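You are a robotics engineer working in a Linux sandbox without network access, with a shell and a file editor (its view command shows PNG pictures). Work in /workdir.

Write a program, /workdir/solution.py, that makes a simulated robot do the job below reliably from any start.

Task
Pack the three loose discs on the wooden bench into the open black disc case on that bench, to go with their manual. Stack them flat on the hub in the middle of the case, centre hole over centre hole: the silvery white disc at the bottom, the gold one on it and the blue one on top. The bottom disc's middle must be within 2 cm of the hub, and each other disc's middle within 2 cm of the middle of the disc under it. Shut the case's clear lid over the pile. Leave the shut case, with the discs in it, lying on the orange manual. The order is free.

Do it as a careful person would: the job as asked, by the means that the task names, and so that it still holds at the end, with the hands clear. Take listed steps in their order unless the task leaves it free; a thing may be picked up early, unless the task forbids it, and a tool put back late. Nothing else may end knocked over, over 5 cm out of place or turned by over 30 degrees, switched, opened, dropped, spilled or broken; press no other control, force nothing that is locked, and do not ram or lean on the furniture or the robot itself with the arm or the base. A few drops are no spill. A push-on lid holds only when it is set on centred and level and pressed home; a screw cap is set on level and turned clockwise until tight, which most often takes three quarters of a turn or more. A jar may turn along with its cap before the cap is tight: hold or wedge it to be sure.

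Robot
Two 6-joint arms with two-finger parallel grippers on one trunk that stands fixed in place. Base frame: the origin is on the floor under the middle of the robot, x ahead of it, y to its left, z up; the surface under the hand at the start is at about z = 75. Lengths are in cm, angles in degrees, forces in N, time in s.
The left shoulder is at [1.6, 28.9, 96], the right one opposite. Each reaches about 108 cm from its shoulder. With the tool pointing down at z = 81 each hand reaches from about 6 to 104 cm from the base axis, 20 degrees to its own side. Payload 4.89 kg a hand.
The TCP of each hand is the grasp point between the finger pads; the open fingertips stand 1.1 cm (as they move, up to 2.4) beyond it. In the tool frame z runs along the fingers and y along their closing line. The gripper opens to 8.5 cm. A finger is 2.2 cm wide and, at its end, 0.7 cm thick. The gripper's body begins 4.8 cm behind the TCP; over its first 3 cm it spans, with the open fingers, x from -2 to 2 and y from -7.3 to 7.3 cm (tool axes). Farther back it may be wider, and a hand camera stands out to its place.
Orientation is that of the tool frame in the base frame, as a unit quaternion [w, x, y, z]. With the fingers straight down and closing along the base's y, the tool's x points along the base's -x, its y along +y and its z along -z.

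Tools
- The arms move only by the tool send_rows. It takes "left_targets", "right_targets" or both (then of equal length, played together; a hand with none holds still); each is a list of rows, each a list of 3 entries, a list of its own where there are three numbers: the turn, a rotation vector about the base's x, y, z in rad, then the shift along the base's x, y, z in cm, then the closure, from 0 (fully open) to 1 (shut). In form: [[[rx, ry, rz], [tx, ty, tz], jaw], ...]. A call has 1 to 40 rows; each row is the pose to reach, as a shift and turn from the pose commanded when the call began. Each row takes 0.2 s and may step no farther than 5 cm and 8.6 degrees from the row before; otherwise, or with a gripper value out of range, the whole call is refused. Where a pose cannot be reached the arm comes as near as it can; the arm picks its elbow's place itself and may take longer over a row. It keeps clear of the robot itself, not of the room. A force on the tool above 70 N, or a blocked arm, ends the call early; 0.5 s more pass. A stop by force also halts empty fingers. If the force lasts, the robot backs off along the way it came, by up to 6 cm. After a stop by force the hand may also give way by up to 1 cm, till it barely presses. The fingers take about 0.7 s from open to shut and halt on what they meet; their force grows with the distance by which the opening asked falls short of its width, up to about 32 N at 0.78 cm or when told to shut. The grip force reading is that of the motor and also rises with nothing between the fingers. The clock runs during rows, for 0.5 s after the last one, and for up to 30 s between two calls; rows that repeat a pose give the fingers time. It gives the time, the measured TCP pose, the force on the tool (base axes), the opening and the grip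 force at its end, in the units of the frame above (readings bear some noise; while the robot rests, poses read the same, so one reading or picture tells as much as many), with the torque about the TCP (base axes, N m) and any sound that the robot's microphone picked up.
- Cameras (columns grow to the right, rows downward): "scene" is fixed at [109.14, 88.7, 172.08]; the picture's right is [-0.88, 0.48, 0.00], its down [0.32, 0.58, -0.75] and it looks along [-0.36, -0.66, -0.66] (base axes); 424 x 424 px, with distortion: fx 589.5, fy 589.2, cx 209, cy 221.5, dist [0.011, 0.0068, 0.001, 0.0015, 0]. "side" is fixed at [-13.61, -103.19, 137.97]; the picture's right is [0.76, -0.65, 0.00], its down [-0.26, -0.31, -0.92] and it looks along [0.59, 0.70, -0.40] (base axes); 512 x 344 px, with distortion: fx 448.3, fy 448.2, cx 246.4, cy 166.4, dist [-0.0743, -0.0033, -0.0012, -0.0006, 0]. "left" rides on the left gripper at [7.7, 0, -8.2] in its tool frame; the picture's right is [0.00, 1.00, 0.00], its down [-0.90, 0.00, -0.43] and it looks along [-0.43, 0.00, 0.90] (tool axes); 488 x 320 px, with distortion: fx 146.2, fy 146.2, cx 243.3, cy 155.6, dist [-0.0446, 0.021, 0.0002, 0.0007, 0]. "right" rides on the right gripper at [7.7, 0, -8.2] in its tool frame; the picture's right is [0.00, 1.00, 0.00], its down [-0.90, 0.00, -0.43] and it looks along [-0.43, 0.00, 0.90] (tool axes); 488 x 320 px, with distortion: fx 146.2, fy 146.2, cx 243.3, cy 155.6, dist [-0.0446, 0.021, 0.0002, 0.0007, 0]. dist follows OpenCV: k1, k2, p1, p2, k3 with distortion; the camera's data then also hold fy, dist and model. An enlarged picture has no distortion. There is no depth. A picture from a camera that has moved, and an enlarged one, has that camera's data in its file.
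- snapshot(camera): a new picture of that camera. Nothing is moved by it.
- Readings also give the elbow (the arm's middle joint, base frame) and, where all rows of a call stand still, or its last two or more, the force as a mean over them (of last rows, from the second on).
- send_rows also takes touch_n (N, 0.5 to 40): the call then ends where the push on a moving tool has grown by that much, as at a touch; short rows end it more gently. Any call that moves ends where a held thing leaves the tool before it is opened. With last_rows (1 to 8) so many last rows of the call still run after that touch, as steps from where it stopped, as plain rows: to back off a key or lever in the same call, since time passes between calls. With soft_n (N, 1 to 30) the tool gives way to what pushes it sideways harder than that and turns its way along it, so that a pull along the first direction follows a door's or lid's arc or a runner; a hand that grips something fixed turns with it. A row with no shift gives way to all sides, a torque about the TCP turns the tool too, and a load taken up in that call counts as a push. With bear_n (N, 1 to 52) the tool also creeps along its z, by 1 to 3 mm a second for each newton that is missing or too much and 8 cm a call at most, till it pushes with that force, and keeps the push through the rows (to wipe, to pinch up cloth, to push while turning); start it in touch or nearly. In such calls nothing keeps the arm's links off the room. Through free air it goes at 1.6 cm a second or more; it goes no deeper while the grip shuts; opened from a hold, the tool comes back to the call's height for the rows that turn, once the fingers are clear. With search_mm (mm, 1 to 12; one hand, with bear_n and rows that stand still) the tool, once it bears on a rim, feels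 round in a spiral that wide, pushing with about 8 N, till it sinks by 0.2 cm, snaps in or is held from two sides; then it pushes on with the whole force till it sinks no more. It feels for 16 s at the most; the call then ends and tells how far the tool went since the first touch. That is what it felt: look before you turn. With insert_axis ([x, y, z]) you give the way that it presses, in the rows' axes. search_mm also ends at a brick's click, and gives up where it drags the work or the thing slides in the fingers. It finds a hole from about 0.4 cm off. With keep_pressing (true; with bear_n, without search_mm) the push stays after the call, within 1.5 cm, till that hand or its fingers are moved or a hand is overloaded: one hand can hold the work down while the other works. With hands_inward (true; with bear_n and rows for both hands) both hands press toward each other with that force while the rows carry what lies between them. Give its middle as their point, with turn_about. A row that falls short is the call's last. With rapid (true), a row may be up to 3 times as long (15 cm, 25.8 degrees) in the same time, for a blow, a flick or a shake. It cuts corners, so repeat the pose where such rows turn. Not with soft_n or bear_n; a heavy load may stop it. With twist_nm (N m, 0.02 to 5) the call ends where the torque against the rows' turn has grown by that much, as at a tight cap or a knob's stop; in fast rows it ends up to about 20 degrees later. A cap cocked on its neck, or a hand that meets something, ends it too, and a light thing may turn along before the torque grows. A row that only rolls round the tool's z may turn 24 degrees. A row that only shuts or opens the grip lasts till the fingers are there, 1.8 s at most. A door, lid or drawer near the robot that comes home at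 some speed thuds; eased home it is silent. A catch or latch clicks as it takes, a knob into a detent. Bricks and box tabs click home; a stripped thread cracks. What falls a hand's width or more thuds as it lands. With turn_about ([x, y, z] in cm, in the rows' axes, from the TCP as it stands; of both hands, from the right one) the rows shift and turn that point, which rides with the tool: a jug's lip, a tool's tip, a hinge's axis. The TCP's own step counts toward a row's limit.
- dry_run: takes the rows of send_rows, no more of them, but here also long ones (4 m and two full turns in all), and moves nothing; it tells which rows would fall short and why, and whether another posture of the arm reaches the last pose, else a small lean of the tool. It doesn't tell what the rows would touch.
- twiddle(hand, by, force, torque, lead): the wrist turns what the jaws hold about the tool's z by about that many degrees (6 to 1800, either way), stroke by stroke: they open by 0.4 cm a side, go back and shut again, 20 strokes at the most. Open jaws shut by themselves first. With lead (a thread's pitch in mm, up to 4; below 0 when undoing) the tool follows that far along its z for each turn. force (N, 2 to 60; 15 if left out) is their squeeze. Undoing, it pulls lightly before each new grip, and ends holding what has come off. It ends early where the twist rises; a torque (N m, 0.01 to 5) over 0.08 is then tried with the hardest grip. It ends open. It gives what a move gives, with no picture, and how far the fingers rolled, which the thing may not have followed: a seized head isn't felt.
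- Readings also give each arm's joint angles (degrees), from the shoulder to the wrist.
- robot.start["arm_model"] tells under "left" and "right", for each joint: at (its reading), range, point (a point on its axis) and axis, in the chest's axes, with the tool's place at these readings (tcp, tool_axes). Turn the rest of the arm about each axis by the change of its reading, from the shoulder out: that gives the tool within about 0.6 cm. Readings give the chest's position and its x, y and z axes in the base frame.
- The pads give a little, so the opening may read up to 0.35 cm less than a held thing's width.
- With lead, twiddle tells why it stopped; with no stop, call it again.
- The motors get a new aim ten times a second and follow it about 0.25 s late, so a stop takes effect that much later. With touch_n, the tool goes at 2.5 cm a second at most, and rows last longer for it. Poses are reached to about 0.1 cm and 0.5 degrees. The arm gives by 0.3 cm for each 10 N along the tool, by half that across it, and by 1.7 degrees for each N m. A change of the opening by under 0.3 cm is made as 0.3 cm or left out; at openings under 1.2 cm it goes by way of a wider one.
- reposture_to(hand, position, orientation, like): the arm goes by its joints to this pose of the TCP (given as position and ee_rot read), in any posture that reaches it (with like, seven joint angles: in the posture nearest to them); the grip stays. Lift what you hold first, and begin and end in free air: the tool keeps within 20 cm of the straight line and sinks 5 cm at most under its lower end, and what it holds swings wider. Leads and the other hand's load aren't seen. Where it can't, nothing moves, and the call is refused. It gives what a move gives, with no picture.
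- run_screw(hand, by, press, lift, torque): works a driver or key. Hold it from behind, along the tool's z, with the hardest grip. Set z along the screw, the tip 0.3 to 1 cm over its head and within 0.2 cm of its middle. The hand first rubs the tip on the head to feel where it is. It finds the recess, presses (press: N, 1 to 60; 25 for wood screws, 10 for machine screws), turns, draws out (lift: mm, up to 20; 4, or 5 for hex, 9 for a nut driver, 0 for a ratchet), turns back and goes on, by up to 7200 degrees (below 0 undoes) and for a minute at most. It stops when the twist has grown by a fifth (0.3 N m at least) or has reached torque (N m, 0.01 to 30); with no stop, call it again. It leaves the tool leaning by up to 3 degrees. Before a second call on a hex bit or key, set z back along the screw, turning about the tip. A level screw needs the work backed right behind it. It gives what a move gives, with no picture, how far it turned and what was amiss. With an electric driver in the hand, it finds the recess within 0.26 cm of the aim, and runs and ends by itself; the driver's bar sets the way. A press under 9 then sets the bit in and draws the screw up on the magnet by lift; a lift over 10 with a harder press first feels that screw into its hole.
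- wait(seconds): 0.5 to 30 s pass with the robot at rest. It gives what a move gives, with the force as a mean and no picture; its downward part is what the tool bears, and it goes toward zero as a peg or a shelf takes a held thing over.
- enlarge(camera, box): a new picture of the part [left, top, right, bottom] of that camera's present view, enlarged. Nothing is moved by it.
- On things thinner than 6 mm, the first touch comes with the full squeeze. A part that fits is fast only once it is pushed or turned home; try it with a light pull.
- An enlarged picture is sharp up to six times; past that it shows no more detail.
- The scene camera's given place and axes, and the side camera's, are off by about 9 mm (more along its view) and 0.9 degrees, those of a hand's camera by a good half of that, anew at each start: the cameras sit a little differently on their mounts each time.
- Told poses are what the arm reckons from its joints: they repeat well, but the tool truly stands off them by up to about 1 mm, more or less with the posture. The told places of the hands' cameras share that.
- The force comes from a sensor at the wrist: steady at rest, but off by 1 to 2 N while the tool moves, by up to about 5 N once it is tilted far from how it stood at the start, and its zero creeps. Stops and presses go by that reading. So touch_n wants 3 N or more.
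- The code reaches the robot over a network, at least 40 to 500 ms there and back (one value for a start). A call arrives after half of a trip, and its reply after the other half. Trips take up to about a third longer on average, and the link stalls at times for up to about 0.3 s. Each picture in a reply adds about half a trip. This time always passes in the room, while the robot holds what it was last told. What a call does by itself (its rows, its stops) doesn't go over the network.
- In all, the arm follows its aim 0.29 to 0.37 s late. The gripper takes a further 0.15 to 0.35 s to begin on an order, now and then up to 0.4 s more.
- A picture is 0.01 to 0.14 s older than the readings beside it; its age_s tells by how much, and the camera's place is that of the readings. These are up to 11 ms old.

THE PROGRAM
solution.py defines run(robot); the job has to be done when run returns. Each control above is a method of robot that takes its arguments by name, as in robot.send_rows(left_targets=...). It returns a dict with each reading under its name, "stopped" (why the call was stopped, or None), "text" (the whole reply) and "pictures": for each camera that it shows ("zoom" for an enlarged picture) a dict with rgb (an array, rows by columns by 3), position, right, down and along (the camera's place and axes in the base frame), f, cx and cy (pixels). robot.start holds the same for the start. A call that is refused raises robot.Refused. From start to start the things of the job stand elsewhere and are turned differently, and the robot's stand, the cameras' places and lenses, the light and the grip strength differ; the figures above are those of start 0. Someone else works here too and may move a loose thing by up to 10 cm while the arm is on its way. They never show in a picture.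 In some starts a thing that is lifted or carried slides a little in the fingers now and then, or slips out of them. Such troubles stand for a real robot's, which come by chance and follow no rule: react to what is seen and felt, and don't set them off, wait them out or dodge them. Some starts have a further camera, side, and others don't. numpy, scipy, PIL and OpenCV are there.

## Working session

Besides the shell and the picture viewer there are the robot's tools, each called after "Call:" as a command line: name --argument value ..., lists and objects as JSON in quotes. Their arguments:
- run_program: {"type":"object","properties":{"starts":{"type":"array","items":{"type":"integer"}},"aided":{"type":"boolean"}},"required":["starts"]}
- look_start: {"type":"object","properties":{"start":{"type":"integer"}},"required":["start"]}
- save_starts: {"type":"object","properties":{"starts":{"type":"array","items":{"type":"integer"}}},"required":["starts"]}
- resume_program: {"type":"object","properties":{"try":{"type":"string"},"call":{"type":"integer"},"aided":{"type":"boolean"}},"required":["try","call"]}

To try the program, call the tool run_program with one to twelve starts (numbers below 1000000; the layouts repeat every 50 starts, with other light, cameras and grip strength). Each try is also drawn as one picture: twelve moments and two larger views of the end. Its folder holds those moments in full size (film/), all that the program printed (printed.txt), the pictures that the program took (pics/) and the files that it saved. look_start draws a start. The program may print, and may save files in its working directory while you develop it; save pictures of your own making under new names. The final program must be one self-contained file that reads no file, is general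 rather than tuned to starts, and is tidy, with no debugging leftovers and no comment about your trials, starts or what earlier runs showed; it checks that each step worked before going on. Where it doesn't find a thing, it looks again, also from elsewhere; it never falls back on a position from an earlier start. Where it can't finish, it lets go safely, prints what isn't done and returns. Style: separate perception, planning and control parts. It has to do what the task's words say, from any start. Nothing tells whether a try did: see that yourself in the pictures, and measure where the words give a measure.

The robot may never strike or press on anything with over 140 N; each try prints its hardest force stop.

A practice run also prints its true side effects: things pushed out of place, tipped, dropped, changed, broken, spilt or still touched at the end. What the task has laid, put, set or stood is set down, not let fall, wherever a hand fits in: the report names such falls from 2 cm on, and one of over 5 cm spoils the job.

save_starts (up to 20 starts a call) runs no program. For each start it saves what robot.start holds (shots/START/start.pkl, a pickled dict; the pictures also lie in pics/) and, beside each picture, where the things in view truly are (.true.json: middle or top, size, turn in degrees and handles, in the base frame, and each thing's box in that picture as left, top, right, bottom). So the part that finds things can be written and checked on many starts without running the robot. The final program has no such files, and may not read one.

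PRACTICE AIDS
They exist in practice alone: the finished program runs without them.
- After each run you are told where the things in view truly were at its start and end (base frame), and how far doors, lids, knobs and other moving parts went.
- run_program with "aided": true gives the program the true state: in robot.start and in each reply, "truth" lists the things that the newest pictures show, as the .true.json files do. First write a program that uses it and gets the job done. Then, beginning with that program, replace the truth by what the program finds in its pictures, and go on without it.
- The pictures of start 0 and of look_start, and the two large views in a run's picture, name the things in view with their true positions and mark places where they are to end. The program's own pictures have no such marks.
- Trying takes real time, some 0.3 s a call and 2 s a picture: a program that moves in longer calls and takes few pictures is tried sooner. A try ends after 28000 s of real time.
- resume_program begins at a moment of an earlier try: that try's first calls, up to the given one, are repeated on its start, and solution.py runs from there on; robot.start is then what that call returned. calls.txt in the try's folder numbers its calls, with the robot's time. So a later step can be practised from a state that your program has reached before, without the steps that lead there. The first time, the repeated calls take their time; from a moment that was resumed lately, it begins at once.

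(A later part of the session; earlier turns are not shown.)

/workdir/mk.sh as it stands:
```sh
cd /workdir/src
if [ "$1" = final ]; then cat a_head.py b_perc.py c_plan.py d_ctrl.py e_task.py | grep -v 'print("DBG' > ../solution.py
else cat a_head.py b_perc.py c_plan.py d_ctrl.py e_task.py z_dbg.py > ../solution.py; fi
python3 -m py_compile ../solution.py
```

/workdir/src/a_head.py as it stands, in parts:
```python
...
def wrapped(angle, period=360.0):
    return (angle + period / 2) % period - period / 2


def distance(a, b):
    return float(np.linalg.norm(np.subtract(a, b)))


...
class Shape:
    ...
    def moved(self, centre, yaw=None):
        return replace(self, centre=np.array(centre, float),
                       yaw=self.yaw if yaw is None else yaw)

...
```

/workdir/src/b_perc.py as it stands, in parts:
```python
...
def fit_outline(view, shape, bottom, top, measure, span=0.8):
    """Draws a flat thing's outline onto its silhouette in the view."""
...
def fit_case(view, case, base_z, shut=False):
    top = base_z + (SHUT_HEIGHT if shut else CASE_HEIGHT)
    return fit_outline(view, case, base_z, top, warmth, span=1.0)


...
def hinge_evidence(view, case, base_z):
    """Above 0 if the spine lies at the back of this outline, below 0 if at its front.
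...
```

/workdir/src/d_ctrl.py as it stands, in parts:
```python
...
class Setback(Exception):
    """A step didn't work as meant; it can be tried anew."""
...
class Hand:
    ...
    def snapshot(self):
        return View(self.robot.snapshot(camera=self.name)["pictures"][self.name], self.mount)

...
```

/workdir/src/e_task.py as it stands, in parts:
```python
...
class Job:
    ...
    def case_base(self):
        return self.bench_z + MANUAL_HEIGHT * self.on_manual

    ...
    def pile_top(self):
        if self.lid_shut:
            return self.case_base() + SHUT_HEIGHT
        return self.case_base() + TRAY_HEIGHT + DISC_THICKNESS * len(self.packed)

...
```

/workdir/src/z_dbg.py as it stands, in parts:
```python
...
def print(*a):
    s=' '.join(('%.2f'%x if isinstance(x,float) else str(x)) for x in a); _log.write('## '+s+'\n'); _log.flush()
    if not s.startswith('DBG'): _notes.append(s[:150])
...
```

```bash
cd /workdir; cat src/c_plan.py src/d_ctrl.py src/z_dbg.py
```

```text
# ------------------------------------------------------------ planning
#
# A route is a list of places of one thing, joined by straight slides.

MARGIN = 1.5                   # kept between a sliding thing and the others
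STATION_Y = -14.0              # where both arms can work on the case
STATION_OVERHANG = 0.7         # of the open case's free side
CASE_OVERHANG = 3.8            # of the shut case, for the pinch
DISC_INSET = 2.4               # from the edge to the middle of a disc to be pinched
PICKUP_APART, PICKUP_LIMIT = 16.5, 36.0     # from the case, and the level hand's reach in y
LONGEST_SLIDE = 20.0           # a disc creeps under the fingers, so they are set anew


def along_route(route, step=1.0, turn=5.0):
    """The places on the route, at most so far apart."""
    places = [route[0]]
    for start, end in zip(route, route[1:]):
        shift, swing = end.centre - start.centre, end.yaw - start.yaw
        count = int(np.ceil(max(np.linalg.norm(shift) / step, abs(swing) / turn)))
        places += [start.moved(start.centre + shift * k / count, start.yaw + swing * k / count)
                   for k in range(1, count + 1)]
    return places


def route_length(route):
    return sum(distance(a.centre, b.centre) for a, b in zip(route, route[1:]))


def swept_points(route):
    return np.concatenate([place.outline(32)[0] for place in along_route(route, 1.5, 6.0)])


def is_free(route, obstacles):
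    """True if it keeps its margin, or at least gets no nearer to what it starts beside."""
    swept, start = swept_points(route), swept_points(route[:1])
    return all(other.gap(swept).min() >= min(MARGIN, other.gap(start).min() - 0.15)
               for other in obstacles)


def gear_behind(edge):
    return Shape(np.array([edge + BENCH_DEPTH + 50, 0.0]), half=(50.0, 200.0))


def places_near(thing, edge, span):
    """A grid of places on the free strip for the thing's middle."""
    return [np.array([edge + inset, thing.centre[1] + aside])
            for inset in np.arange(6.0, BENCH_DEPTH - 7, 2.4)
            for aside in np.arange(-span, span + 1, 3.0)]


def find_route(thing, goals, obstacles, edge):
    """The cheapest free route to one of the (place, cost) goals, or None."""
    goals = [(goal, cost) for goal, cost in goals
             if all(other.gap(swept_points([goal])).min() >= MARGIN for other in obstacles)]
    options = [(cost, [thing, goal]) for goal, cost in goals]
    for via in places_near(thing, edge, 18.0) + [thing.centre]:
        halfway = thing.moved(via)
        if not goals or not is_free([thing, halfway], obstacles):
            continue
        for goal, cost in goals:
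            options.append((cost + 2, [thing, halfway, goal]))
            if goal.yaw != thing.yaw:
                options.append((cost + 4, [thing, halfway, goal.moved(via), goal]))
    options.sort(key=lambda option: option[0] + route_length(option[1]))
    return next((route for _, route in options[:600] if is_free(route, obstacles)), None)


def next_slide(name, thing, goals, fixed, discs, edge, depth=2):
    """The slide to make now, as (name, route), or None if there is no way.

    It is the thing's own, or else that of a loose disc which is in its way."""
    others = {other: disc for other, disc in discs.items() if other != name}
    route = find_route(thing, goals, fixed + list(others.values()), edge)
    if route is not None:
        return name, route
    wanted = find_route(thing, goals, fixed, edge) if depth and others else None
    if wanted is None:
        return None
    swept = swept_points(wanted)
    blocker = min(others, key=lambda other: others[other].gap(swept).min())
    asides = [disc_at(centre) for centre in places_near(others[blocker], edge, 24.0)]
    asides = [(aside, 0.0) for aside in asides
              if aside.gap(swept).min() > MARGIN + 1.5 and aside.centre[1] > STATION_Y + 8]
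    return next_slide(blocker, others[blocker], asides, fixed + [thing], others, edge, depth - 1)


def case_goals(case, edge, overhang, ys):
    """Places at the edge with the hinge at the far side, reached by the lesser turn."""
    x = edge + CASE_HALF[0] - overhang
    yaw = case.yaw + wrapped(180 - case.yaw)
    return [case.moved((x, y), yaw) for y in ys]


def pickup_goals(case, edge):
    """Places at the edge, left of the case, from which a disc can be pinched."""
    first = case.centre[1] + PICKUP_APART
    return [(disc_at((edge + DISC_INSET, y)), 0.1 * (y - first))
            for y in np.arange(first, PICKUP_LIMIT, 1.5)]


def first_part(route, length):
    """The route as far as that length."""
    places = along_route(route, 0.6, 4.0)
    lengths = np.cumsum([0] + [route_length(pair) for pair in zip(places, places[1:])])
    return places[:np.searchsorted(lengths, length, side="right")]


def yaw_clear_of_lid(places, case):
    """The yaw with which a hand on these places keeps clear of the raised lid."""
    lid = Shape(case.point(-PIVOT_BEHIND - 1.5), case.yaw, (1.6, CASE_HALF[1]))

    def room(yaw):
        knuckles = [Shape(place.centre, yaw, (2.2, 7.4)) for place in places]
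        bodies = [Shape(part.point(-3.3), yaw, (7.1, 4.0)) for part in knuckles]
        return min(lid.gap(part.outline(32)[0]).min() for part in knuckles + bodies)

    return max((0, -30, 30, -60, 60, -90, 90, -120, 120), key=lambda yaw: min(room(yaw), 2.5))


def lid_sweep(case, bench_z):
    """Fingertip places that lead the lid from wide open to shut, with the hand's lean.

    The lean lengthens the left arm's reach behind the lid."""
    ahead, up = at_height(heading(case.yaw), 0), np.array([0, 0, 1.0])
    pivot = at_height(case.point(-PIVOT_BEHIND, -3.0), bench_z + PIVOT_HEIGHT)
    sweep = []
    for angle in np.linspace(126, 0, 22):
        cos, sin = heading(angle)
        along_lid, off_lid = cos * ahead + sin * up, cos * up - sin * ahead
        tip = pivot + (LID_LENGTH - 1.8) * along_lid + (0.3 + 1.1 * sin) * off_lid
        sweep.append((tip, 25 * np.clip((angle - 50) / 50, 0, 1)))
    return sweep


# ------------------------------------------------------------ control

OPEN, NARROW, SHUT = 0.0, 0.6, 1.0
TIP_BEYOND = {OPEN: 1.07, NARROW: 2.2, SHUT: 2.38}      # from the TCP to the fingertips
TRAVEL_Z = 95.0                # above the raised lid, which the cameras hardly show
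SURVEY_Z = 105.0
LEVEL_YAW = 45.0               # the level hand points ahead and to the left
LEVEL_AXIS = at_height(heading(LEVEL_YAW), 0)
LEVEL = np.column_stack([np.cross((0, 0, 1.0), LEVEL_AXIS), (0, 0, 1.0), LEVEL_AXIS])
LEVEL_POSTURE = [0, 10, 0, 140, 60, -45, -90]
DOWN_POSTURE = [0, 10, 0, 95, 105, 90, 0]
PINCH_DEPTH = 2.0              # how far the fingertips go in over a thing's rim
PINCH_RUN = 3.6                # their straight way in and out


class Setback(Exception):
    """A step didn't work as meant; it can be tried anew."""


class Unfinished(Exception):
    """The job can't be carried on."""


def pointing_down(yaw=0.0, lean=0.0):
    """At yaw 0 the fingers close along y and the camera is on the robot's side."""
    turn = Rotation.from_euler("zx", [yaw, -lean], degrees=True)
    return turn.as_matrix() @ np.diag([-1.0, 1.0, -1.0])


def poses_between(stops, step, turn):
    """Poses (position, rotation) from the first stop on through the others."""
    poses = []
    for (start, facing), (end, final) in zip(stops, stops[1:]):
        swing = Rotation.from_matrix(final @ facing.T).as_rotvec()
        count = int(np.ceil(max(distance(start, end) / step,
                                np.degrees(np.linalg.norm(swing)) / turn, 1e-6)))
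        poses += [(start + (end - start) * k / count,
                   Rotation.from_rotvec(swing * k / count).as_matrix() @ facing)
                  for k in range(1, count + 1)]
    return poses


class Hand:
    """One arm with its gripper and camera."""

    def __init__(self, robot, name, readings):
        self.robot, self.name, self.readings = robot, name, readings
        self.base = np.array(robot.start["arm_model"][name]["point"][0][:2])
        self.side = np.sign(self.base[1])
        self.mount = np.zeros(6)
        self.jaw = OPEN
        self.is_level = False
        self.heard_click = False

    @property
    def position(self):
        return np.array(self.readings[self.name + "_position"], float)

    @property
    def rotation(self):
        w, x, y, z = self.readings[self.name + "_ee_rot"]
        return Rotation.from_quat([x, y, z, w]).as_matrix()

    @property
    def width(self):
        return self.readings[self.name + "_width"]

    @property
    def yaw(self):
        return float(np.degrees(np.arctan2(-self.rotation[0, 1], self.rotation[1, 1])))

    def reach(self, z):
        """How far from the arm's base the tool can point straight down."""
        return min(90.0, 87.0 - (z - 94.0) / 3)

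    def reaches(self, xy, z):
        return distance(xy, self.base) <= self.reach(z)

    def nearest_in_reach(self, xy, z):
        return self.base + (xy - self.base) * min(1.0, self.reach(z) / distance(xy, self.base))

    def play(self, poses, **options):
        """Sends the poses as rows; gives why they were stopped, or None."""
        while poses:
            origin, facing, rows = self.position, self.rotation, []
            while poses and len(rows) < 40 and (not rows or np.linalg.norm(rows[-1][0]) < 2.8):
                (position, rotation), poses = poses[0], poses[1:]
                rows.append([Rotation.from_matrix(rotation @ facing.T).as_rotvec().tolist(),
                             (position - origin).tolist(), self.jaw])
            reply = self.robot.send_rows(**{self.name + "_targets": rows}, **options)
            self.readings.update(reply)
            self.heard_click |= "click" in reply["text"].lower()
            if reply["stopped"]:
                return reply["stopped"]
        return None

    def move(self, *stops, step=4.0, turn=8.0):
        """Goes through free air by the stops (position, rotation)."""
        poses = poses_between([(self.position, self.rotation), *stops], step, turn)
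        stopped = self.play(poses + poses[-1:])
        if stopped or distance(self.position, stops[-1][0]) > 1.0:
            raise Setback(f"the {self.name} hand didn't get there ({stopped or 'out of reach'})")

    def set_jaw(self, jaw):
        self.jaw = jaw
        self.play([(self.position, self.rotation)] * 3)

    def descend_to_touch(self, depth, force, step=0.3):
        """True if it met something within that depth."""
        start = self.position, self.rotation
        poses = poses_between([start, (start[0] - (0, 0, depth), start[1])], step, 8.0)
        return self.play(poses, touch_n=force) is not None

    def reposture(self, position, rotation, posture):
        x, y, z, w = Rotation.from_matrix(rotation).as_quat()
        reply = self.robot.reposture_to(hand=self.name, position=list(map(float, position)),
                                        orientation=[w, x, y, z], like=posture)
        self.readings.update(reply)
        self.is_level = abs(self.rotation[2, 2]) < 0.5
        if reply["stopped"]:
            raise Setback(f"the {self.name} arm was stopped while changing its posture")

    def snapshot(self):
        return View(self.robot.snapshot(camera=self.name)["pictures"][self.name], self.mount)

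    def close_up(self, view, centre, z, half):
        """An enlarged picture of a part of the view just taken."""
        reply = self.robot.enlarge(camera=self.name, box=view.box_round(centre, z, half))
        close = View(reply["pictures"]["zoom"], self.mount)
        close.wood = view.wood
        return close

    # With the tool pointing down.

    def fly(self, xy, z, yaw=0.0, lean=0.0, jaw=OPEN):
        """Goes up, across above everything, and straight down to the place."""
        self.jaw = jaw
        start, end = self.position, at_height(xy, z)
        up, over = (at_height(p[:2], max(p[2], TRAVEL_Z)) for p in (start, end))
        halfway = (up + over) / 2, pointing_down((self.yaw + yaw) / 2, lean / 2)
        final = pointing_down(yaw, lean)
        stops = [(up, self.rotation), halfway, (over, final), (end, final)]
        here = distance(start, end) < 0.3 and np.allclose(self.rotation, final, atol=0.02)
        if not here:
            self.move(*stops)

    def look(self, centre, z=TRAVEL_Z, yaw=0.0):
        """A view from above the place, or from as near as the arm gets."""
        self.fly(self.nearest_in_reach(centre + 3.0 * heading(yaw), z), z, yaw)
        return self.snapshot()

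    def rise(self):
        if self.position[2] < TRAVEL_Z - 0.5:
            self.move((at_height(self.position[:2], TRAVEL_Z), self.rotation))

    def touch(self, xy, surface, yaw, jaw, force=4.0):
        """Sets the fingertips on a surface expected at that height; gives its true height."""
        above = at_height(xy, surface + TIP_BEYOND[jaw] + 1.1)
        if self.position[2] < TRAVEL_Z - 8 and distance(self.position[:2], xy) < 4:
            self.move((above, pointing_down(yaw)), step=2.0)
        else:
            self.fly(xy, above[2], yaw, jaw=jaw)
        if not self.descend_to_touch(2.0, force):
            raise Setback("nothing lies under the fingers")
        return self.position[2] - TIP_BEYOND[jaw]

    def drag(self, path, force, step=0.6):
        """Bears down and leads the fingers by the (xy, yaw) path, taking the thing along."""
        start = self.position, self.rotation
        stops = [(at_height(xy, start[0][2]), pointing_down(yaw)) for xy, yaw in path]
        poses = poses_between([start, *stops], step + 0.05, 4.5)
        stopped = self.play([start] * 3 + poses + poses[-1:], bear_n=force)
        if stopped:
            raise Setback(f"the slide was stopped ({stopped})")

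    # With the tool level, one finger above the other.

    def fingertips(self):
        return self.position + TIP_BEYOND[SHUT] * LEVEL_AXIS

    def shift(self, *offsets, step=2.0):
        """Moves by each offset in turn, counted from where it stands."""
        self.move(*[(self.position + offset, self.rotation) for offset in offsets], step=step)

    def stand_before(self, tips, jaw):
        """Goes along the bench's edge to where the fingers start for the pinch."""
        self.jaw = jaw
        way = tips - PINCH_RUN * LEVEL_AXIS - self.fingertips()
        corner = way * (1, 0, 1) if way[0] < 0 else way * (0, 1, 1)
        self.shift(corner, way, step=3.0)

    def pinch(self, tips):
        """Goes in and shuts the fingers; gives the thickness held."""
        self.shift(tips - self.fingertips(), step=0.9)
        self.set_jaw(SHUT)
        return self.width

    def let_go(self, jaw):
        self.set_jaw(jaw)
        self.shift(-PINCH_RUN * LEVEL_AXIS, step=0.9)




# ---- development wrapper
import builtins as _b, time as _t, traceback as _tb
_log=open('log.txt','w'); _notes=[]
np.set_printoptions(precision=2,suppress=True,linewidth=250)
def print(*a):
    s=' '.join(('%.2f'%x if isinstance(x,float) else str(x)) for x in a); _log.write('## '+s+'\n'); _log.flush()
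    if not s.startswith('DBG'): _notes.append(s[:150])
class _Proxy:
    def __init__(s,r): s.r=r; s.start=r.start; s.Refused=r.Refused; s.n=0; s.T={}; s.t0=_t.time()
    def __getattr__(s,k):
        f=getattr(s.r,k)
        def g(**kw):
            who='/'.join(x.name for x in _tb.extract_stack()[:-1] if x.name not in('play','move','<lambda>','<listcomp>','<dictcomp>','persist','do','run','_run','<module>') and x.filename==_tb.extract_stack()[-1].filename)
            rep=f(**kw); s.n+=1
            line=f'{s.n} {k[:4]} {who}'
            if 'time' in rep and 'left_position' in rep:
                h=kw.get('hand') or ('left' if 'left_targets' in kw else 'right')
                line+=f" t{rep['time']:.0f} {h[0]} n{len(kw.get(h+'_targets',[]))} p{rep[h+'_position']} F{rep[h+'_wrist_force']} w{rep[h+'_width']}"
                if rep['stopped']: line+=' STOP '+rep['stopped'][:20]+'..'+rep['stopped'][-50:] if 'as was asked' not in rep['stopped'] else ' TOUCH'
                if 'heard' in rep['text']: line+=' '+rep['text'][rep['text'].index('heard'):][:40].split('\n')[0]
            for t in rep.get('truth',[]) or []:
                nm={'blank silver disc':'S','blank gold disc':'G','library disc':'B','silver disc case':'C','silver disc case lid':'L','manual':'M'}.get(t['name'])
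                if nm and 'centre' in t:
                    v=(t['centre'],t.get('yaw'),t.get('tilt')) if nm!='L' else round(t.get('now'))
                    if s.T.get(nm)!=v: s.T[nm]=v; line+=f' <{nm} {v}>'
            _log.write(line.replace(', ',',')+'\n'); _log.flush()
            return rep
        return g
_run=run
def run(robot):
    p=_Proxy(robot)
    try: _run(p)
    finally:
        _b.print(' | '.join(_notes)[-700:], 'real %.0f'%(_t.time()-p.t0))
```

```bash
cd /workdir; cat src/e_task.py
```

```text
# ------------------------------------------------------------ the job

ATTEMPTS = 14                  # rounds of looking and acting for each part of the job
DISC_JAW, CASE_JAW = 0.75, 0.65         # openings of the level hand round each
DISC_LIFT, CASE_LIFT = 1.5, MANUAL_HEIGHT + 0.7
LAY_SHORT = 3.9                # a disc is laid this far before the hub, clear of the fingers
LAY_PROUD = 3.3                # the case is laid this far out over the manual's front
SEATED = 0.17                  # a disc within this of the hub lies inside the tray's walls
CREEP = 1.12                   # the fingers go this much farther than the disc under them


class Job:
    """What is known of the bench, and the steps; each one looks before it acts."""

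    def __init__(self, robot):
        self.robot = robot
        readings = dict(robot.start)
        self.left, self.right = Hand(robot, "left", readings), Hand(robot, "right", readings)
        self.bench_z = BENCH_Z
        self.edge = self.case = self.manual = None
        self.loose = {}
        self.packed = []
        self.lid_shut = False
        self.on_manual = False

    def do(self):
        self.persist("survey the bench", self.survey)
        for name in DISCS:
            self.persist(f"pack the {name} disc", lambda: self.pack(name))
        self.persist("shut the lid", self.shut_lid)
        self.persist("lay the case on the manual", self.shelve)
        self.clear_hands()

    def persist(self, what, step):
        """Repeats the step until it finds its part of the job done."""
        for _ in range(ATTEMPTS):
            try:
                if step():
                    return
            except (Setback, self.robot.Refused) as setback:
                print(f"While trying to {what}: {setback}")
                self.clear_hands()
        raise Unfinished(f"couldn't {what}")

    def undone(self):
        parts = [f"the {name} disc isn't packed" for name in DISCS if name not in self.packed]
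        parts += ["the lid isn't shut"] * (not self.lid_shut)
        return parts + ["the case isn't on the manual"] * (not self.on_manual)

    # The arms' places.

    def clear_hands(self):
        """Sets down what is held and takes both hands off the things."""
        for hand in (self.left, self.right):
            try:
                if not hand.is_level:
                    hand.rise()
                elif hand.jaw == SHUT:
                    hand.descend_to_touch(max(hand.position[2] - self.bench_z - 0.15, 0.01), 3.0)
                    hand.let_go(CASE_JAW)
                elif hand.fingertips()[0] > self.edge - 3.5:
                    hand.let_go(hand.jaw)
            except (Setback, self.robot.Refused) as setback:
                print(f"While clearing the hands: {setback}")

    def park(self, hand):
        if not hand.is_level:
            hand.fly(np.array([self.edge - 2, 45 * hand.side]), SURVEY_Z)
        elif hand.position[1] > self.case.centre[1] - 13:
            waiting = [self.edge - 1.8, self.case.centre[1] - 10, self.bench_z + 0.6]
            hand.stand_before(np.array(waiting), hand.jaw)

    def use(self, hand):
        """Makes the hand ready to work pointing down, with the other out of its way."""
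        self.park(self.right if hand is self.left else self.left)
        if hand.is_level:
            hand.shift(np.array([0, 0, 100 - hand.position[2]]), step=4.0)
            hand.reposture((55, -45, 100), pointing_down(), DOWN_POSTURE)
        return hand

    def level_hand(self):
        """The right hand, level and in front of the bench's edge."""
        hand = self.right
        if not hand.is_level:
            if self.left.position[1] < 25:
                self.park(self.left)
            hand.fly(np.array([50.0, -25.0]), 108)
            hand.reposture((42, -15, 102), LEVEL, LEVEL_POSTURE)
            waiting = np.array([self.edge - 6, self.case.centre[1] - 14.2, self.bench_z + 0.6])
            hand.jaw = DISC_JAW
            hand.move((at_height(waiting[:2], 100), LEVEL), (waiting, LEVEL))
        return hand

    def presser(self, places):
        """The hand that is to slide a thing by these places."""
        reached = all(self.left.reaches(place.centre, TRAVEL_Z) for place in places)
        return self.use(self.left if reached else self.right)

    # Looking.

    def survey(self):
        """Finds the edge and the things, and learns how the hand cameras sit."""
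        hands = self.left, self.right
        edges = [find_edge(hand.snapshot(), self.bench_z) for hand in hands]
        edges = [edge for edge in edges if edge is not None] or [self.left.position[0]]
        self.edge = float(np.mean(edges))
        wide = {hand: hand.look(np.array([self.edge + 8, 24 * hand.side]), SURVEY_Z)
                for hand in hands}
        self.measure_edge(wide.values())
        for hand in hands:
            self.calibrate(self.use(hand), wide[hand])
        wide = [View(wide[hand].lens, hand.mount) for hand in hands]
        self.measure_edge(wide)
        case, manual = self.spot_case(wide[1]), find_manual(wide[1], self.edge, self.bench_z)
        self.manual = manual.shape if manual else self.locate_manual(self.right)
        self.case = self.locate_case(self.right, case.shape.centre if case else None)
        for name in DISCS:
            if name not in self.loose:
                self.locate_disc(self.use(self.left), name)
        return True

    def measure_edge(self, views):
        edges = [edge for edge in (find_edge(view, self.bench_z) for view in views) if edge]
        if not edges or np.ptp(edges) > 3:
            raise Setback("the bench's edge doesn't show")
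        self.edge = float(np.mean(edges))

    def calibrate(self, hand, wide):
        """Views the nearest disc with the wrist turned to both sides."""
        hand.mount = np.zeros(6)
        views = [View(wide.lens, hand.mount)]
        self.spot_discs(views[0])
        if not self.loose:
            self.locate_disc(hand, DISCS[0])
        disc = min(self.loose.values(), key=lambda disc: distance(disc.centre, hand.position[:2]))
        views += [hand.look(disc.centre, z, yaw) for yaw, z in ((-75, 98), (0, 95), (75, 98))]
        sightings = [(view, fit) for view in views for fit in self.spot_discs(view).values()]
        if len(sightings) < 3:
            raise Setback("too few discs show to check the camera")
        hand.mount = estimate_mount(sightings)
        for view in views:
            self.spot_discs(View(view.lens, hand.mount))

    def spot_discs(self, view):
        """The unpacked discs that show in the view; notes their places."""
        found = find_discs(view, self.edge, self.bench_z + DISC_THICKNESS)
        found = {name: fit for name, fit in found.items() if name not in self.packed}
        self.loose.update({name: fit.shape for name, fit in found.items()})
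        return found

    def case_base(self):
        return self.bench_z + MANUAL_HEIGHT * self.on_manual

    def spot_case(self, view):
        """The case's outline, sought first where it was last."""
        if self.case is not None:
            fit = fit_case(view, self.case, self.case_base(), self.lid_shut)
            if fit.support > 0.6 and abs(fit.growth) < 0.5:
                return fit
        return find_case(view, self.edge, self.case_base(), self.lid_shut)

    def search(self, hand, what, spot, guess):
        """A view from right above the thing, and its fit; sweeps the bench if need be."""
        looks = [(guess, TRAVEL_Z)] if guess is not None else []
        looks += [(np.array([self.edge + inset, y * hand.side]), SURVEY_Z)
                  for inset, y in ((8, 10), (10, -15), (8, 45), (12, 25))]
        for centre, z in looks:
            view = hand.look(centre, z)
            fit = spot(view)
            if fit and (z != TRAVEL_Z or distance(fit.shape.centre, centre) > 3.5):
                view = hand.look(fit.shape.centre)
                fit = spot(view)
            if fit:
                return view, fit
        raise Setback(f"{what} doesn't show")

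    def locate_disc(self, hand, name):
        guess = self.loose[name].centre if name in self.loose else None
        view, fit = self.search(hand, f"the {name} disc",
                                lambda view: self.spot_discs(view).get(name), guess)
        self.loose[name] = true_disc(view, fit)
        return self.loose[name]

    def locate_manual(self, hand):
        guess = self.manual.centre if self.manual else None
        _, fit = self.search(hand, "the manual",
                             lambda view: find_manual(view, self.edge, self.bench_z), guess)
        return fit.shape

    def locate_case(self, hand, guess):
        """The case, measured in a close-up, which stays at hand as self.close."""
        view, fit = self.search(hand, "the case", self.spot_case, guess)
        self.spot_discs(view)
        case, evidence = fit.shape, 0.0
        for yaw in (70, -70, None):
            self.close = hand.close_up(view, case.centre, self.case_base(), 11.5)
            case = fit_case(self.close, case, self.case_base(), self.lid_shut).shape
            if self.case is not None and abs(wrapped(case.yaw - self.case.yaw, 180)) < 45:
                return case.moved(case.centre, self.case.yaw + wrapped(case.yaw - self.case.yaw, 180))
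            evidence += hinge_evidence(self.close, case, self.case_base())
            if abs(evidence) > 2.0:
                return case.moved(case.centre, case.yaw + 180 * (evidence < 0))
            if yaw is not None:
                view = hand.look(case.centre, TRAVEL_Z, yaw)
        raise Setback("it isn't clear which side of the case has the hinge")

    def review_case(self):
        hand = self.presser([self.case])
        self.case = self.locate_case(hand, self.case.centre)
        return hand

    # Sliding.

    def slide_towards(self, name, thing, goals):
        """Makes one slide: of the thing, or of a disc that is in its way."""
        fixed = [gear_behind(self.edge), self.manual] + [self.case] * (name != "case")
        discs = {other: disc for other, disc in self.loose.items()
                 if self.case.gap(disc.centre) > DISC_RADIUS - 1.5 or other == name}
        slide = next_slide(name, thing, goals, fixed, discs, self.edge)
        if slide is None:
            raise Setback(f"there is no free way for the {name}")
        mover, route = slide
        if mover == "case":
            self.slide_case(route)
        elif mover == name or self.still_there(mover):
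            self.slide_disc(mover, route)
            if mover != name:
                self.still_there(mover)

    def still_there(self, name):
        before = self.loose[name]
        return distance(self.locate_disc(self.presser([before]), name).centre, before.centre) < 0.7

    def slide_disc(self, name, route):
        places = first_part(route, LONGEST_SLIDE)
        hand = self.presser(places)
        yaw = yaw_clear_of_lid(places[::3] + places[-1:], self.case)
        start, end = places[0].centre, places[-1].centre
        stretch = CREEP if distance(start, end) < 5 else 1.0
        behind = (start - end) * 0.08
        surface = hand.touch(start + behind, self.bench_z + DISC_THICKNESS, yaw, NARROW)
        print("DBG surface", surface)
        path = [(start + behind + stretch * (place.centre - start), yaw) for place in places[1:]]
        self.loose[name] = places[-1]
        hand.drag(path, 6.0)

    def pile_top(self):
        if self.lid_shut:
            return self.case_base() + SHUT_HEIGHT
        return self.case_base() + TRAY_HEIGHT + DISC_THICKNESS * len(self.packed)

    def slide_case(self, route, force=6.0):
        """Presses on both sides of the hub, the camera away from the lid."""
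        places = along_route(route, 0.6, 4.0)
        hand = self.presser(places)
        yaw = float(np.clip(wrapped(places[0].yaw - 180), -145, 145))
        surface = hand.touch(hub_of(places[0]), self.pile_top(), yaw, OPEN)
        print("DBG surface", surface, self.pile_top())
        if abs(surface - self.pile_top()) > 0.7:
            raise Setback("the fingers didn't come down in the case")
        self.case = places[-1]
        hand.drag([(hub_of(place), yaw + place.yaw - places[0].yaw) for place in places[1:]], force)

    def at_edge(self, overhang, slack, turn):
        """True if the case lies at the edge with its hinge at the far side."""
        front = self.case.point(CASE_HALF[0])
        return (abs(self.edge - front[0] - overhang) < slack
                and abs(wrapped(self.case.yaw - 180)) < turn)

    def suits_arms(self, case):
        return self.left.reaches(case.centre + (1, 0), TRAVEL_Z + 3) and case.centre[1] < 0

    def station_case(self):
        """True if the case lies ready to take discs; if not, slides it that way."""
        if self.at_edge(STATION_OVERHANG + 0.2, 0.9, 6) and self.suits_arms(self.case):
            return True
        goals = case_goals(self.case, self.edge, STATION_OVERHANG, STATION_Y + np.arange(-4, 9, 2))
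        self.slide_towards("case", self.case, [(goal, 2 * abs(goal.centre[1] - STATION_Y))
                                               for goal in goals if self.suits_arms(goal)])
        return False

    # Packing a disc.

    def pack(self, name):
        self.review_case()
        if self.case.gap(self.loose[name].centre) < 0:
            return self.seat(name)
        if self.station_case():
            self.level_hand()
            if self.bring_to_edge(name):
                self.carry_disc(name)
        return False

    def can_pinch(self, disc):
        return (abs(disc.centre[0] - self.edge - DISC_INSET) < 0.55
                and self.case.centre[1] + PICKUP_APART - 3 < disc.centre[1] < PICKUP_LIMIT + 4)

    def bring_to_edge(self, name):
        for _ in range(8):
            disc = self.locate_disc(self.presser([self.loose[name]]), name)
            if self.can_pinch(disc) or self.case.gap(disc.centre) < 0:
                return self.can_pinch(disc)
            self.slide_towards(name, disc, pickup_goals(self.case, self.edge))
        return False

    def carry_disc(self, name):
        """Pinches the disc at the edge and lays it on the front of the case."""
        def grip_on(disc):
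            return at_height(disc.point(PINCH_DEPTH - DISC_RADIUS), self.bench_z + 0.15)

        hand = self.level_hand()
        hand.stand_before(grip_on(self.loose[name]), DISC_JAW)
        disc = self.locate_disc(self.left, name)
        if not self.can_pinch(disc) or distance(grip_on(disc), hand.fingertips()) > PINCH_RUN + 1:
            raise Setback(f"the {name} disc has moved")
        if not 0.04 < hand.pinch(grip_on(disc)) < 0.4:
            raise Setback(f"the fingers haven't got the {name} disc")
        hand.shift(np.array([0, 0, DISC_LIFT]), step=0.5)
        self.case = self.locate_case(self.left, self.case.centre)
        if not self.at_edge(STATION_OVERHANG + 0.2, 1.2, 10):
            raise Setback("the case has moved")
        spot = self.case.point(HUB_AHEAD + LAY_SHORT)
        hand.shift(at_height(spot - disc.centre, 0))
        self.loose[name] = disc_at(spot)
        view = self.left.snapshot()
        held = find_discs(view, self.edge, self.bench_z + DISC_LIFT).get(name)
        if held is None or hand.width < 0.04:
            raise Setback(f"the {name} disc has slipped out")
        correction = spot - held.shape.centre
        room = min(self.edge, self.case.point(CASE_HALF[0])[0]) - 1.1 - hand.fingertips()[0]
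        correction[0] = np.clip(correction[0], -1.0, room)
        lowered = self.bench_z + CASE_HEIGHT + 0.15 - hand.position[2]
        hand.shift(at_height(correction, 0), at_height(correction, lowered), step=0.5)
        hand.let_go(0.8)

    def seat(self, name):
        """True if the disc lies on the hub; if not, presses on it and slides it there."""
        fit = find_discs(self.close, self.edge, self.pile_top() + DISC_THICKNESS).get(name)
        if fit is None:
            self.locate_disc(self.presser([self.case]), name)
            return False
        disc = self.loose[name] = true_disc(self.close, fit)
        miss = hub_of(self.case) - disc.centre
        print("DBG seat", self.case.axes() @ miss, fit.growth, fit.support)
        if np.abs(self.case.axes() @ miss).max() < SEATED:
            self.packed.append(name)
            del self.loose[name]
            return True
        hand, yaw = self.presser([self.case]), wrapped(self.case.yaw - 180)
        hand.touch(disc.centre, self.bench_z + CASE_HEIGHT + DISC_THICKNESS, yaw, OPEN)
        way = miss * (CREEP + 0.25 / np.linalg.norm(miss))
        self.loose[name] = disc_at(hub_of(self.case))
        hand.drag([(disc.centre + way, yaw)], 4.0, step=0.3)
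        return False

    # Shutting the lid.

    def shut_lid(self):
        self.review_case()
        if not (abs(wrapped(self.case.yaw - 180)) < 15 and self.suits_arms(self.case)):
            self.station_case()
            return False
        hand, yaw = self.use(self.left), wrapped(self.case.yaw - 180)
        sweep = [(tip, pointing_down(yaw, lean), lean)
                 for tip, lean in lid_sweep(self.case, self.bench_z)]
        poses = [(tip - TIP_BEYOND[SHUT] * rotation[:, 2], rotation) for tip, rotation, _ in sweep]
        hand.fly(poses[0][0][:2], poses[0][0][2], yaw, sweep[0][2], jaw=SHUT)
        hand.heard_click = False
        hand.move(*poses[1:-2])
        hand.play(poses_between(poses[-3:], 0.6, 8.0), touch_n=15)
        hand.descend_to_touch(1.0, 8.0, step=0.2)
        proud = hand.position[2] - TIP_BEYOND[SHUT] - self.bench_z - SHUT_HEIGHT
        print("DBG lid", proud, hand.heard_click)
        self.lid_shut = hand.heard_click or abs(proud) < 0.1
        hand.rise()
        return self.lid_shut

    # Laying the case on the manual.

    def shelve(self):
        hand = self.review_case()
        if self.on_manual:
            return self.centre_on_manual(hand)
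        if self.at_edge(CASE_OVERHANG, 0.6, 5) and self.suits_arms(self.case):
            self.carry_case()
        else:
            goals = case_goals(self.case, self.edge, CASE_OVERHANG, STATION_Y + np.arange(-4, 9, 2))
            self.slide_towards("case", self.case,
                               [(goal, 0.0) for goal in goals if self.suits_arms(goal)])
        return False

    def carry_case(self):
        """Pinches the case by its near right corner and sets it on the manual."""
        def grip_on(case):
            corner = case.point(CASE_HALF[0] - PINCH_DEPTH, CASE_HALF[1] - PINCH_DEPTH)
            return at_height(corner, self.bench_z + 0.6)

        hand = self.level_hand()
        hand.stand_before(grip_on(self.case), CASE_JAW)
        self.case = case = self.locate_case(self.left, self.case.centre)
        if not self.at_edge(CASE_OVERHANG, 0.8, 6) or distance(grip_on(case), hand.fingertips()) > PINCH_RUN + 1:
            raise Setback("the case has moved")
        manual = find_manual(self.left.snapshot(), self.edge, self.bench_z)
        print("DBG manual", self.manual, manual and (manual.shape, manual.support))
        if manual and distance(manual.shape.centre, self.manual.centre) > 1.0:
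            self.manual = manual.shape
        thickness = hand.pinch(grip_on(case))
        print("DBG thickness", thickness)
        if not 0.7 < thickness < 1.6:
            raise Setback("the fingers haven't got the case")
        hand.shift(np.array([0, 0, CASE_LIFT]), step=0.5)
        spot = self.manual.centre + (CASE_HALF[0] - MANUAL_HALF[0] - LAY_PROUD, 0)
        hand.shift(at_height(spot - case.centre, 0))
        if hand.width < 0.7:
            raise Setback("the case has slipped out")
        hand.descend_to_touch(1.2, 3.0, step=0.2)
        self.case, self.on_manual = case.moved(spot), True
        hand.let_go(0.7)

    def centre_on_manual(self, hand):
        if distance(self.case.centre, self.manual.centre) < 0.8:
            return True
        square = self.case.yaw + wrapped(self.manual.yaw - self.case.yaw, 90)
        self.slide_case([self.case, self.case.moved(self.manual.centre, square)], force=4.0)
        return False


def run(robot):
    job = Job(robot)
    try:
        job.do()
    except Unfinished as reason:
        job.clear_hands()
        print(f"Stopped, as I {reason}: {'; '.join(job.undone())}.")
    else:
        print("The discs are in the shut case, which lies on the manual.")
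```

```bash
cd /workdir; ls runs | tail -8; grep '##' runs/012_start12/log.txt | cut -c1-200; cat runs/012_start12/printed.txt | tail -20 | cut -c1-400; ls runs/012_start12
```

```text
011_start4
011_start5
011_start6
011_start7
011_start8
011_start9
012_start1
012_start12
## DBG surface 75.40 75.40
## DBG surface 75.23
## DBG surface 75.24
## DBG seat [-3.88  0.05] 0.11 1.00
## DBG seat [ 0.07 -0.01] 0.03 1.00
## DBG surface 75.24
## DBG seat [-3.87  0.02] 0.07 0.99
## DBG seat [0.08 0.02] 0.04 1.00
## DBG surface 75.23
## DBG surface 75.24
## DBG seat [-3.9   0.06] 0.05 0.99
## DBG seat [0.11 0.01] 0.05 1.00
## DBG lid -0.04 True
## DBG surface 76.03 76.05
## DBG manual Shape(centre=array([ 65.51, -44.77]), yaw=np.float64(-0.9590272334229056), half=(6.3, 6.4), radius=0.0) (Shape(centre=array([ 65.36, -44.85]), yaw=np.float64(-0.21256851593644066), half=
## DBG thickness 1.04
## DBG surface 77.65 77.65
## The discs are in the shut case, which lies on the manual.
The discs are in the shut case, which lies on the manual. real 371
calls.txt
film
film.png
log.txt
pics
printed.txt
solution.py
```

```bash
cd /workdir; grep -v -E '^[0-9]+ (snap|enla) [^<]*$' runs/012_start12/log.txt | sed -e 's/ send / /; s/review_case\///; s/slide_towards\///; s/bring_to_edge\///; s/ F\[[^]]*\]//' | cut -c1-170 | tail -45
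```

```text
126 pack/carry_disc/locate_case/search/look/fly t246 l n17 p[71.19,-13.87,94.96] w8.52 <B ([64.2,35.9,76.6],-134.0,0)>
129 pack/carry_disc/shift t253 r n26 p[58.16,-15.65,76.69] w0.12 <B ([63.9,-13.9,76.7],-134.0,0)>
131 pack/carry_disc/shift t254 r n4 p[58.04,-15.72,75.9] w0.12 <B ([63.8,-13.9,75.9],-134.0,0)>
132 pack/carry_disc/let_go/set_jaw t256 r n3 p[58.04,-15.72,75.9] w1.68
133 pack/carry_disc/let_go/shift t258 r n6 p[55.5,-18.28,75.92] w1.68
134 pack/presser/use/park/stand_before/shift t260 r n6 p[55.64,-28.12,75.62] w1.68
## DBG seat [-3.9   0.06] 0.05 0.99
137 pack/seat/touch/fly t263 l n9 p[63.81,-13.94,78.11] w8.52
138 pack/seat/touch/descend_to_touch t265 l n7 p[63.82,-13.95,77.02] w8.52 TOUCH
139 pack/seat/drag t270 l n18 p[68.43,-13.85,76.86] w8.52 <B ([67.8,-13.9,75.7],-134.0,0)>
140 pack/locate_case/search/look/fly t272 l n9 p[71.21,-13.87,94.9] w8.52
## DBG seat [0.11 0.01] 0.05 1.00
145 shut_lid/fly t276 l n9 p[81.85,-9.56,86.64] w0.0
146 shut_lid t280 l n20 p[63.02,-11.0,81.26] w0.0 <L 13>
147 shut_lid t282 l n6 p[62.74,-10.97,78.57] w0.0 heard: click <L 0>
148 shut_lid/descend_to_touch t284 l n5 p[62.74,-10.99,78.39] w0.0 TOUCH <B ([67.9,-13.9,75.7],-134.0,0)> <C ([68.3,-13.9,75.4],-178.0,0)>
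## DBG lid -0.04 True
149 shut_lid/rise t286 l n6 p[62.74,-11.0,95.01] w0.0
150 shelve/locate_case/search/look/fly t288 l n7 p[71.21,-13.87,94.96] w8.52
153 shelve/slide_case/touch/fly t292 l n9 p[67.7,-13.9,78.17] w8.52
154 shelve/slide_case/touch/descend_to_touch t293 l n7 p[67.7,-13.92,77.1] w8.52 TOUCH
## DBG surface 76.03 76.05
155 shelve/slide_case/drag t296 l n10 p[64.67,-13.99,77.08] w8.56 <S ([64.8,-14.0,75.5],-2.0,0)> <G ([64.8,-14.0,75.6],-95.0,0)> <B ([64.9,-14.0,75.7],-135.0,0)> <C ([65.
156 shelve/locate_case/search/look/fly t298 l n9 p[67.86,-13.96,94.62] w8.52 <G ([64.7,-13.9,75.6],-95.0,0)> <B ([64.8,-14.0,75.7],-135.0,0)> <C ([65.2,-14.0,75.4],-179.0
159 shelve/carry_case/stand_before/shift t300 r n4 p[55.84,-22.61,75.58] w3.0
160 shelve/carry_case/locate_case/search/look/fly t302 l n5 p[68.17,-13.94,95.0] w8.52
## DBG manual Shape(centre=array([ 65.51, -44.77]), yaw=np.float64(-0.9590272334229056), half=(6.3, 6.4), radius=0.0) (Shape(centre=array([ 65.36, -44.85]), yaw=np.float6
164 shelve/carry_case/pinch/shift t305 r n5 p[58.37,-20.13,75.61] w3.0
165 shelve/carry_case/pinch/set_jaw t306 r n3 p[58.37,-20.13,75.6] w1.04 <G ([64.8,-13.9,75.7],-95.0,0)> <B ([64.8,-14.0,75.8],-135.0,0)>
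## DBG thickness 1.04
166 shelve/carry_case/shift t308 r n6 p[58.35,-20.14,77.9] w1.04 <S ([64.7,-14.0,77.8],-2.0,0)> <G ([64.7,-14.0,77.9],-95.0,0)> <B ([64.8,-14.0,78.1],-135.0,0)> <C ([65.2
167 shelve/carry_case/shift t312 r n17 p[56.22,-50.99,77.97] w1.04 <S ([62.6,-44.8,77.8],-2.0,1)> <G ([62.7,-44.8,78.0],-95.0,1)> <B ([62.7,-44.8,78.1],-135.0,1)> <C ([63
168 shelve/carry_case/descend_to_touch t314 r n7 p[56.24,-50.96,77.09] w1.04 TOUCH <S ([62.7,-44.8,77.1],-2.0,0)> <G ([62.7,-44.8,77.2],-95.0,0)> <B ([62.7,-44.8,77.4],-1
169 shelve/carry_case/let_go/set_jaw t316 r n3 p[56.24,-50.96,77.09] w2.52 <B ([62.7,-44.8,77.3],-135.0,0)>
170 shelve/carry_case/let_go/shift t318 r n6 p[53.71,-53.53,77.09] w2.52
171 shelve/presser/use/park/fly t322 l n19 p[59.64,44.99,104.95] w8.52
172 shelve/presser/use/shift t324 r n7 p[53.64,-53.46,99.99] w2.52
173 repo shelve/presser/use/reposture t327 r n0 p[55.03,-45.01,99.99] w2.52
174 shelve/locate_case/search/look/fly t330 r n7 p[66.01,-44.76,95.02] w8.48
177 shelve/centre_on_manual/slide_case/touch/fly t333 r n8 p[62.61,-44.69,79.81] w8.48
178 shelve/centre_on_manual/slide_case/touch/descend_to_touch t334 r n7 p[62.58,-44.7,78.72] w8.48 TOUCH
## DBG surface 77.65 77.65
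179 shelve/centre_on_manual/slide_case/drag t337 r n9 p[65.05,-44.75,78.7] w8.52 <S ([65.0,-44.8,77.1],-3.0,0)> <G ([65.0,-44.8,77.2],-97.0,0)> <B ([65.1,-44.8,77.3],-136
180 shelve/locate_case/search/look/fly t340 r n9 p[68.5,-44.82,94.86] w8.48
## The discs are in the shut case, which lies on the manual.
```

```bash
cd /workdir; cp -r src src_v1; python3 - <<'E'
import re
p='src/e_task.py'; s=open(p).read()
s=s.replace("distance(manual.shape.centre, self.manual.centre) > 1.0","distance(manual.shape.centre, self.manual.centre) > 2.5")
s=s.replace('''        print("DBG manual", self.manual, manual and (manual.shape, manual.support))''','''        print("DBG manual", self.manual.centre, manual and (manual.shape.centre, manual.support))''')
s=s.replace('''        print("DBG surface", surface)
''','''        check = fit_outline(hand.snapshot(), places[0], surface, surface, unlike_inside)
        print("DBG disc surface", surface, check.support, check.growth, check.shape.centre - start)
        if check.support < 0.2 or distance(check.shape.centre, start) > 1.0:
            raise Setback(f"the {name} disc has moved")
''')
s=s.replace('''        print("DBG surface", surface, self.pile_top())
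''','''        check = fit_case(hand.snapshot(), places[0], self.case_base(), self.lid_shut)
        print("DBG case surface", surface, self.pile_top(), check.support, check.growth, check.shape.centre - places[0].centre)
        if check.support < 0.15 or distance(check.shape.centre, places[0].centre) > 1.2:
            raise Setback("the case has moved")
''')
s=s.replace('''                return case.moved(case.centre, self.case.yaw + wrapped(case.yaw - self.case.yaw, 180))
''','''                print("DBG hinge", hinge_evidence(self.close, case.moved(case.centre, self.case.yaw + wrapped(case.yaw - self.case.yaw, 180)), self.case_base()), len(self.packed), self.lid_shut, case.centre - self.case.centre, wrapped(case.yaw - self.case.yaw, 180), fit.support)
                return case.moved(case.centre, self.case.yaw + wrapped(case.yaw - self.case.yaw, 180))
''')
open(p,'w').write(s)
p='src/d_ctrl.py'; s=open(p).read()
s=s.replace("NARROW: 2.2,","NARROW: 2.32,")
open(p,'w').write(s)
E
bash mk.sh
```

```text
(no output)
```

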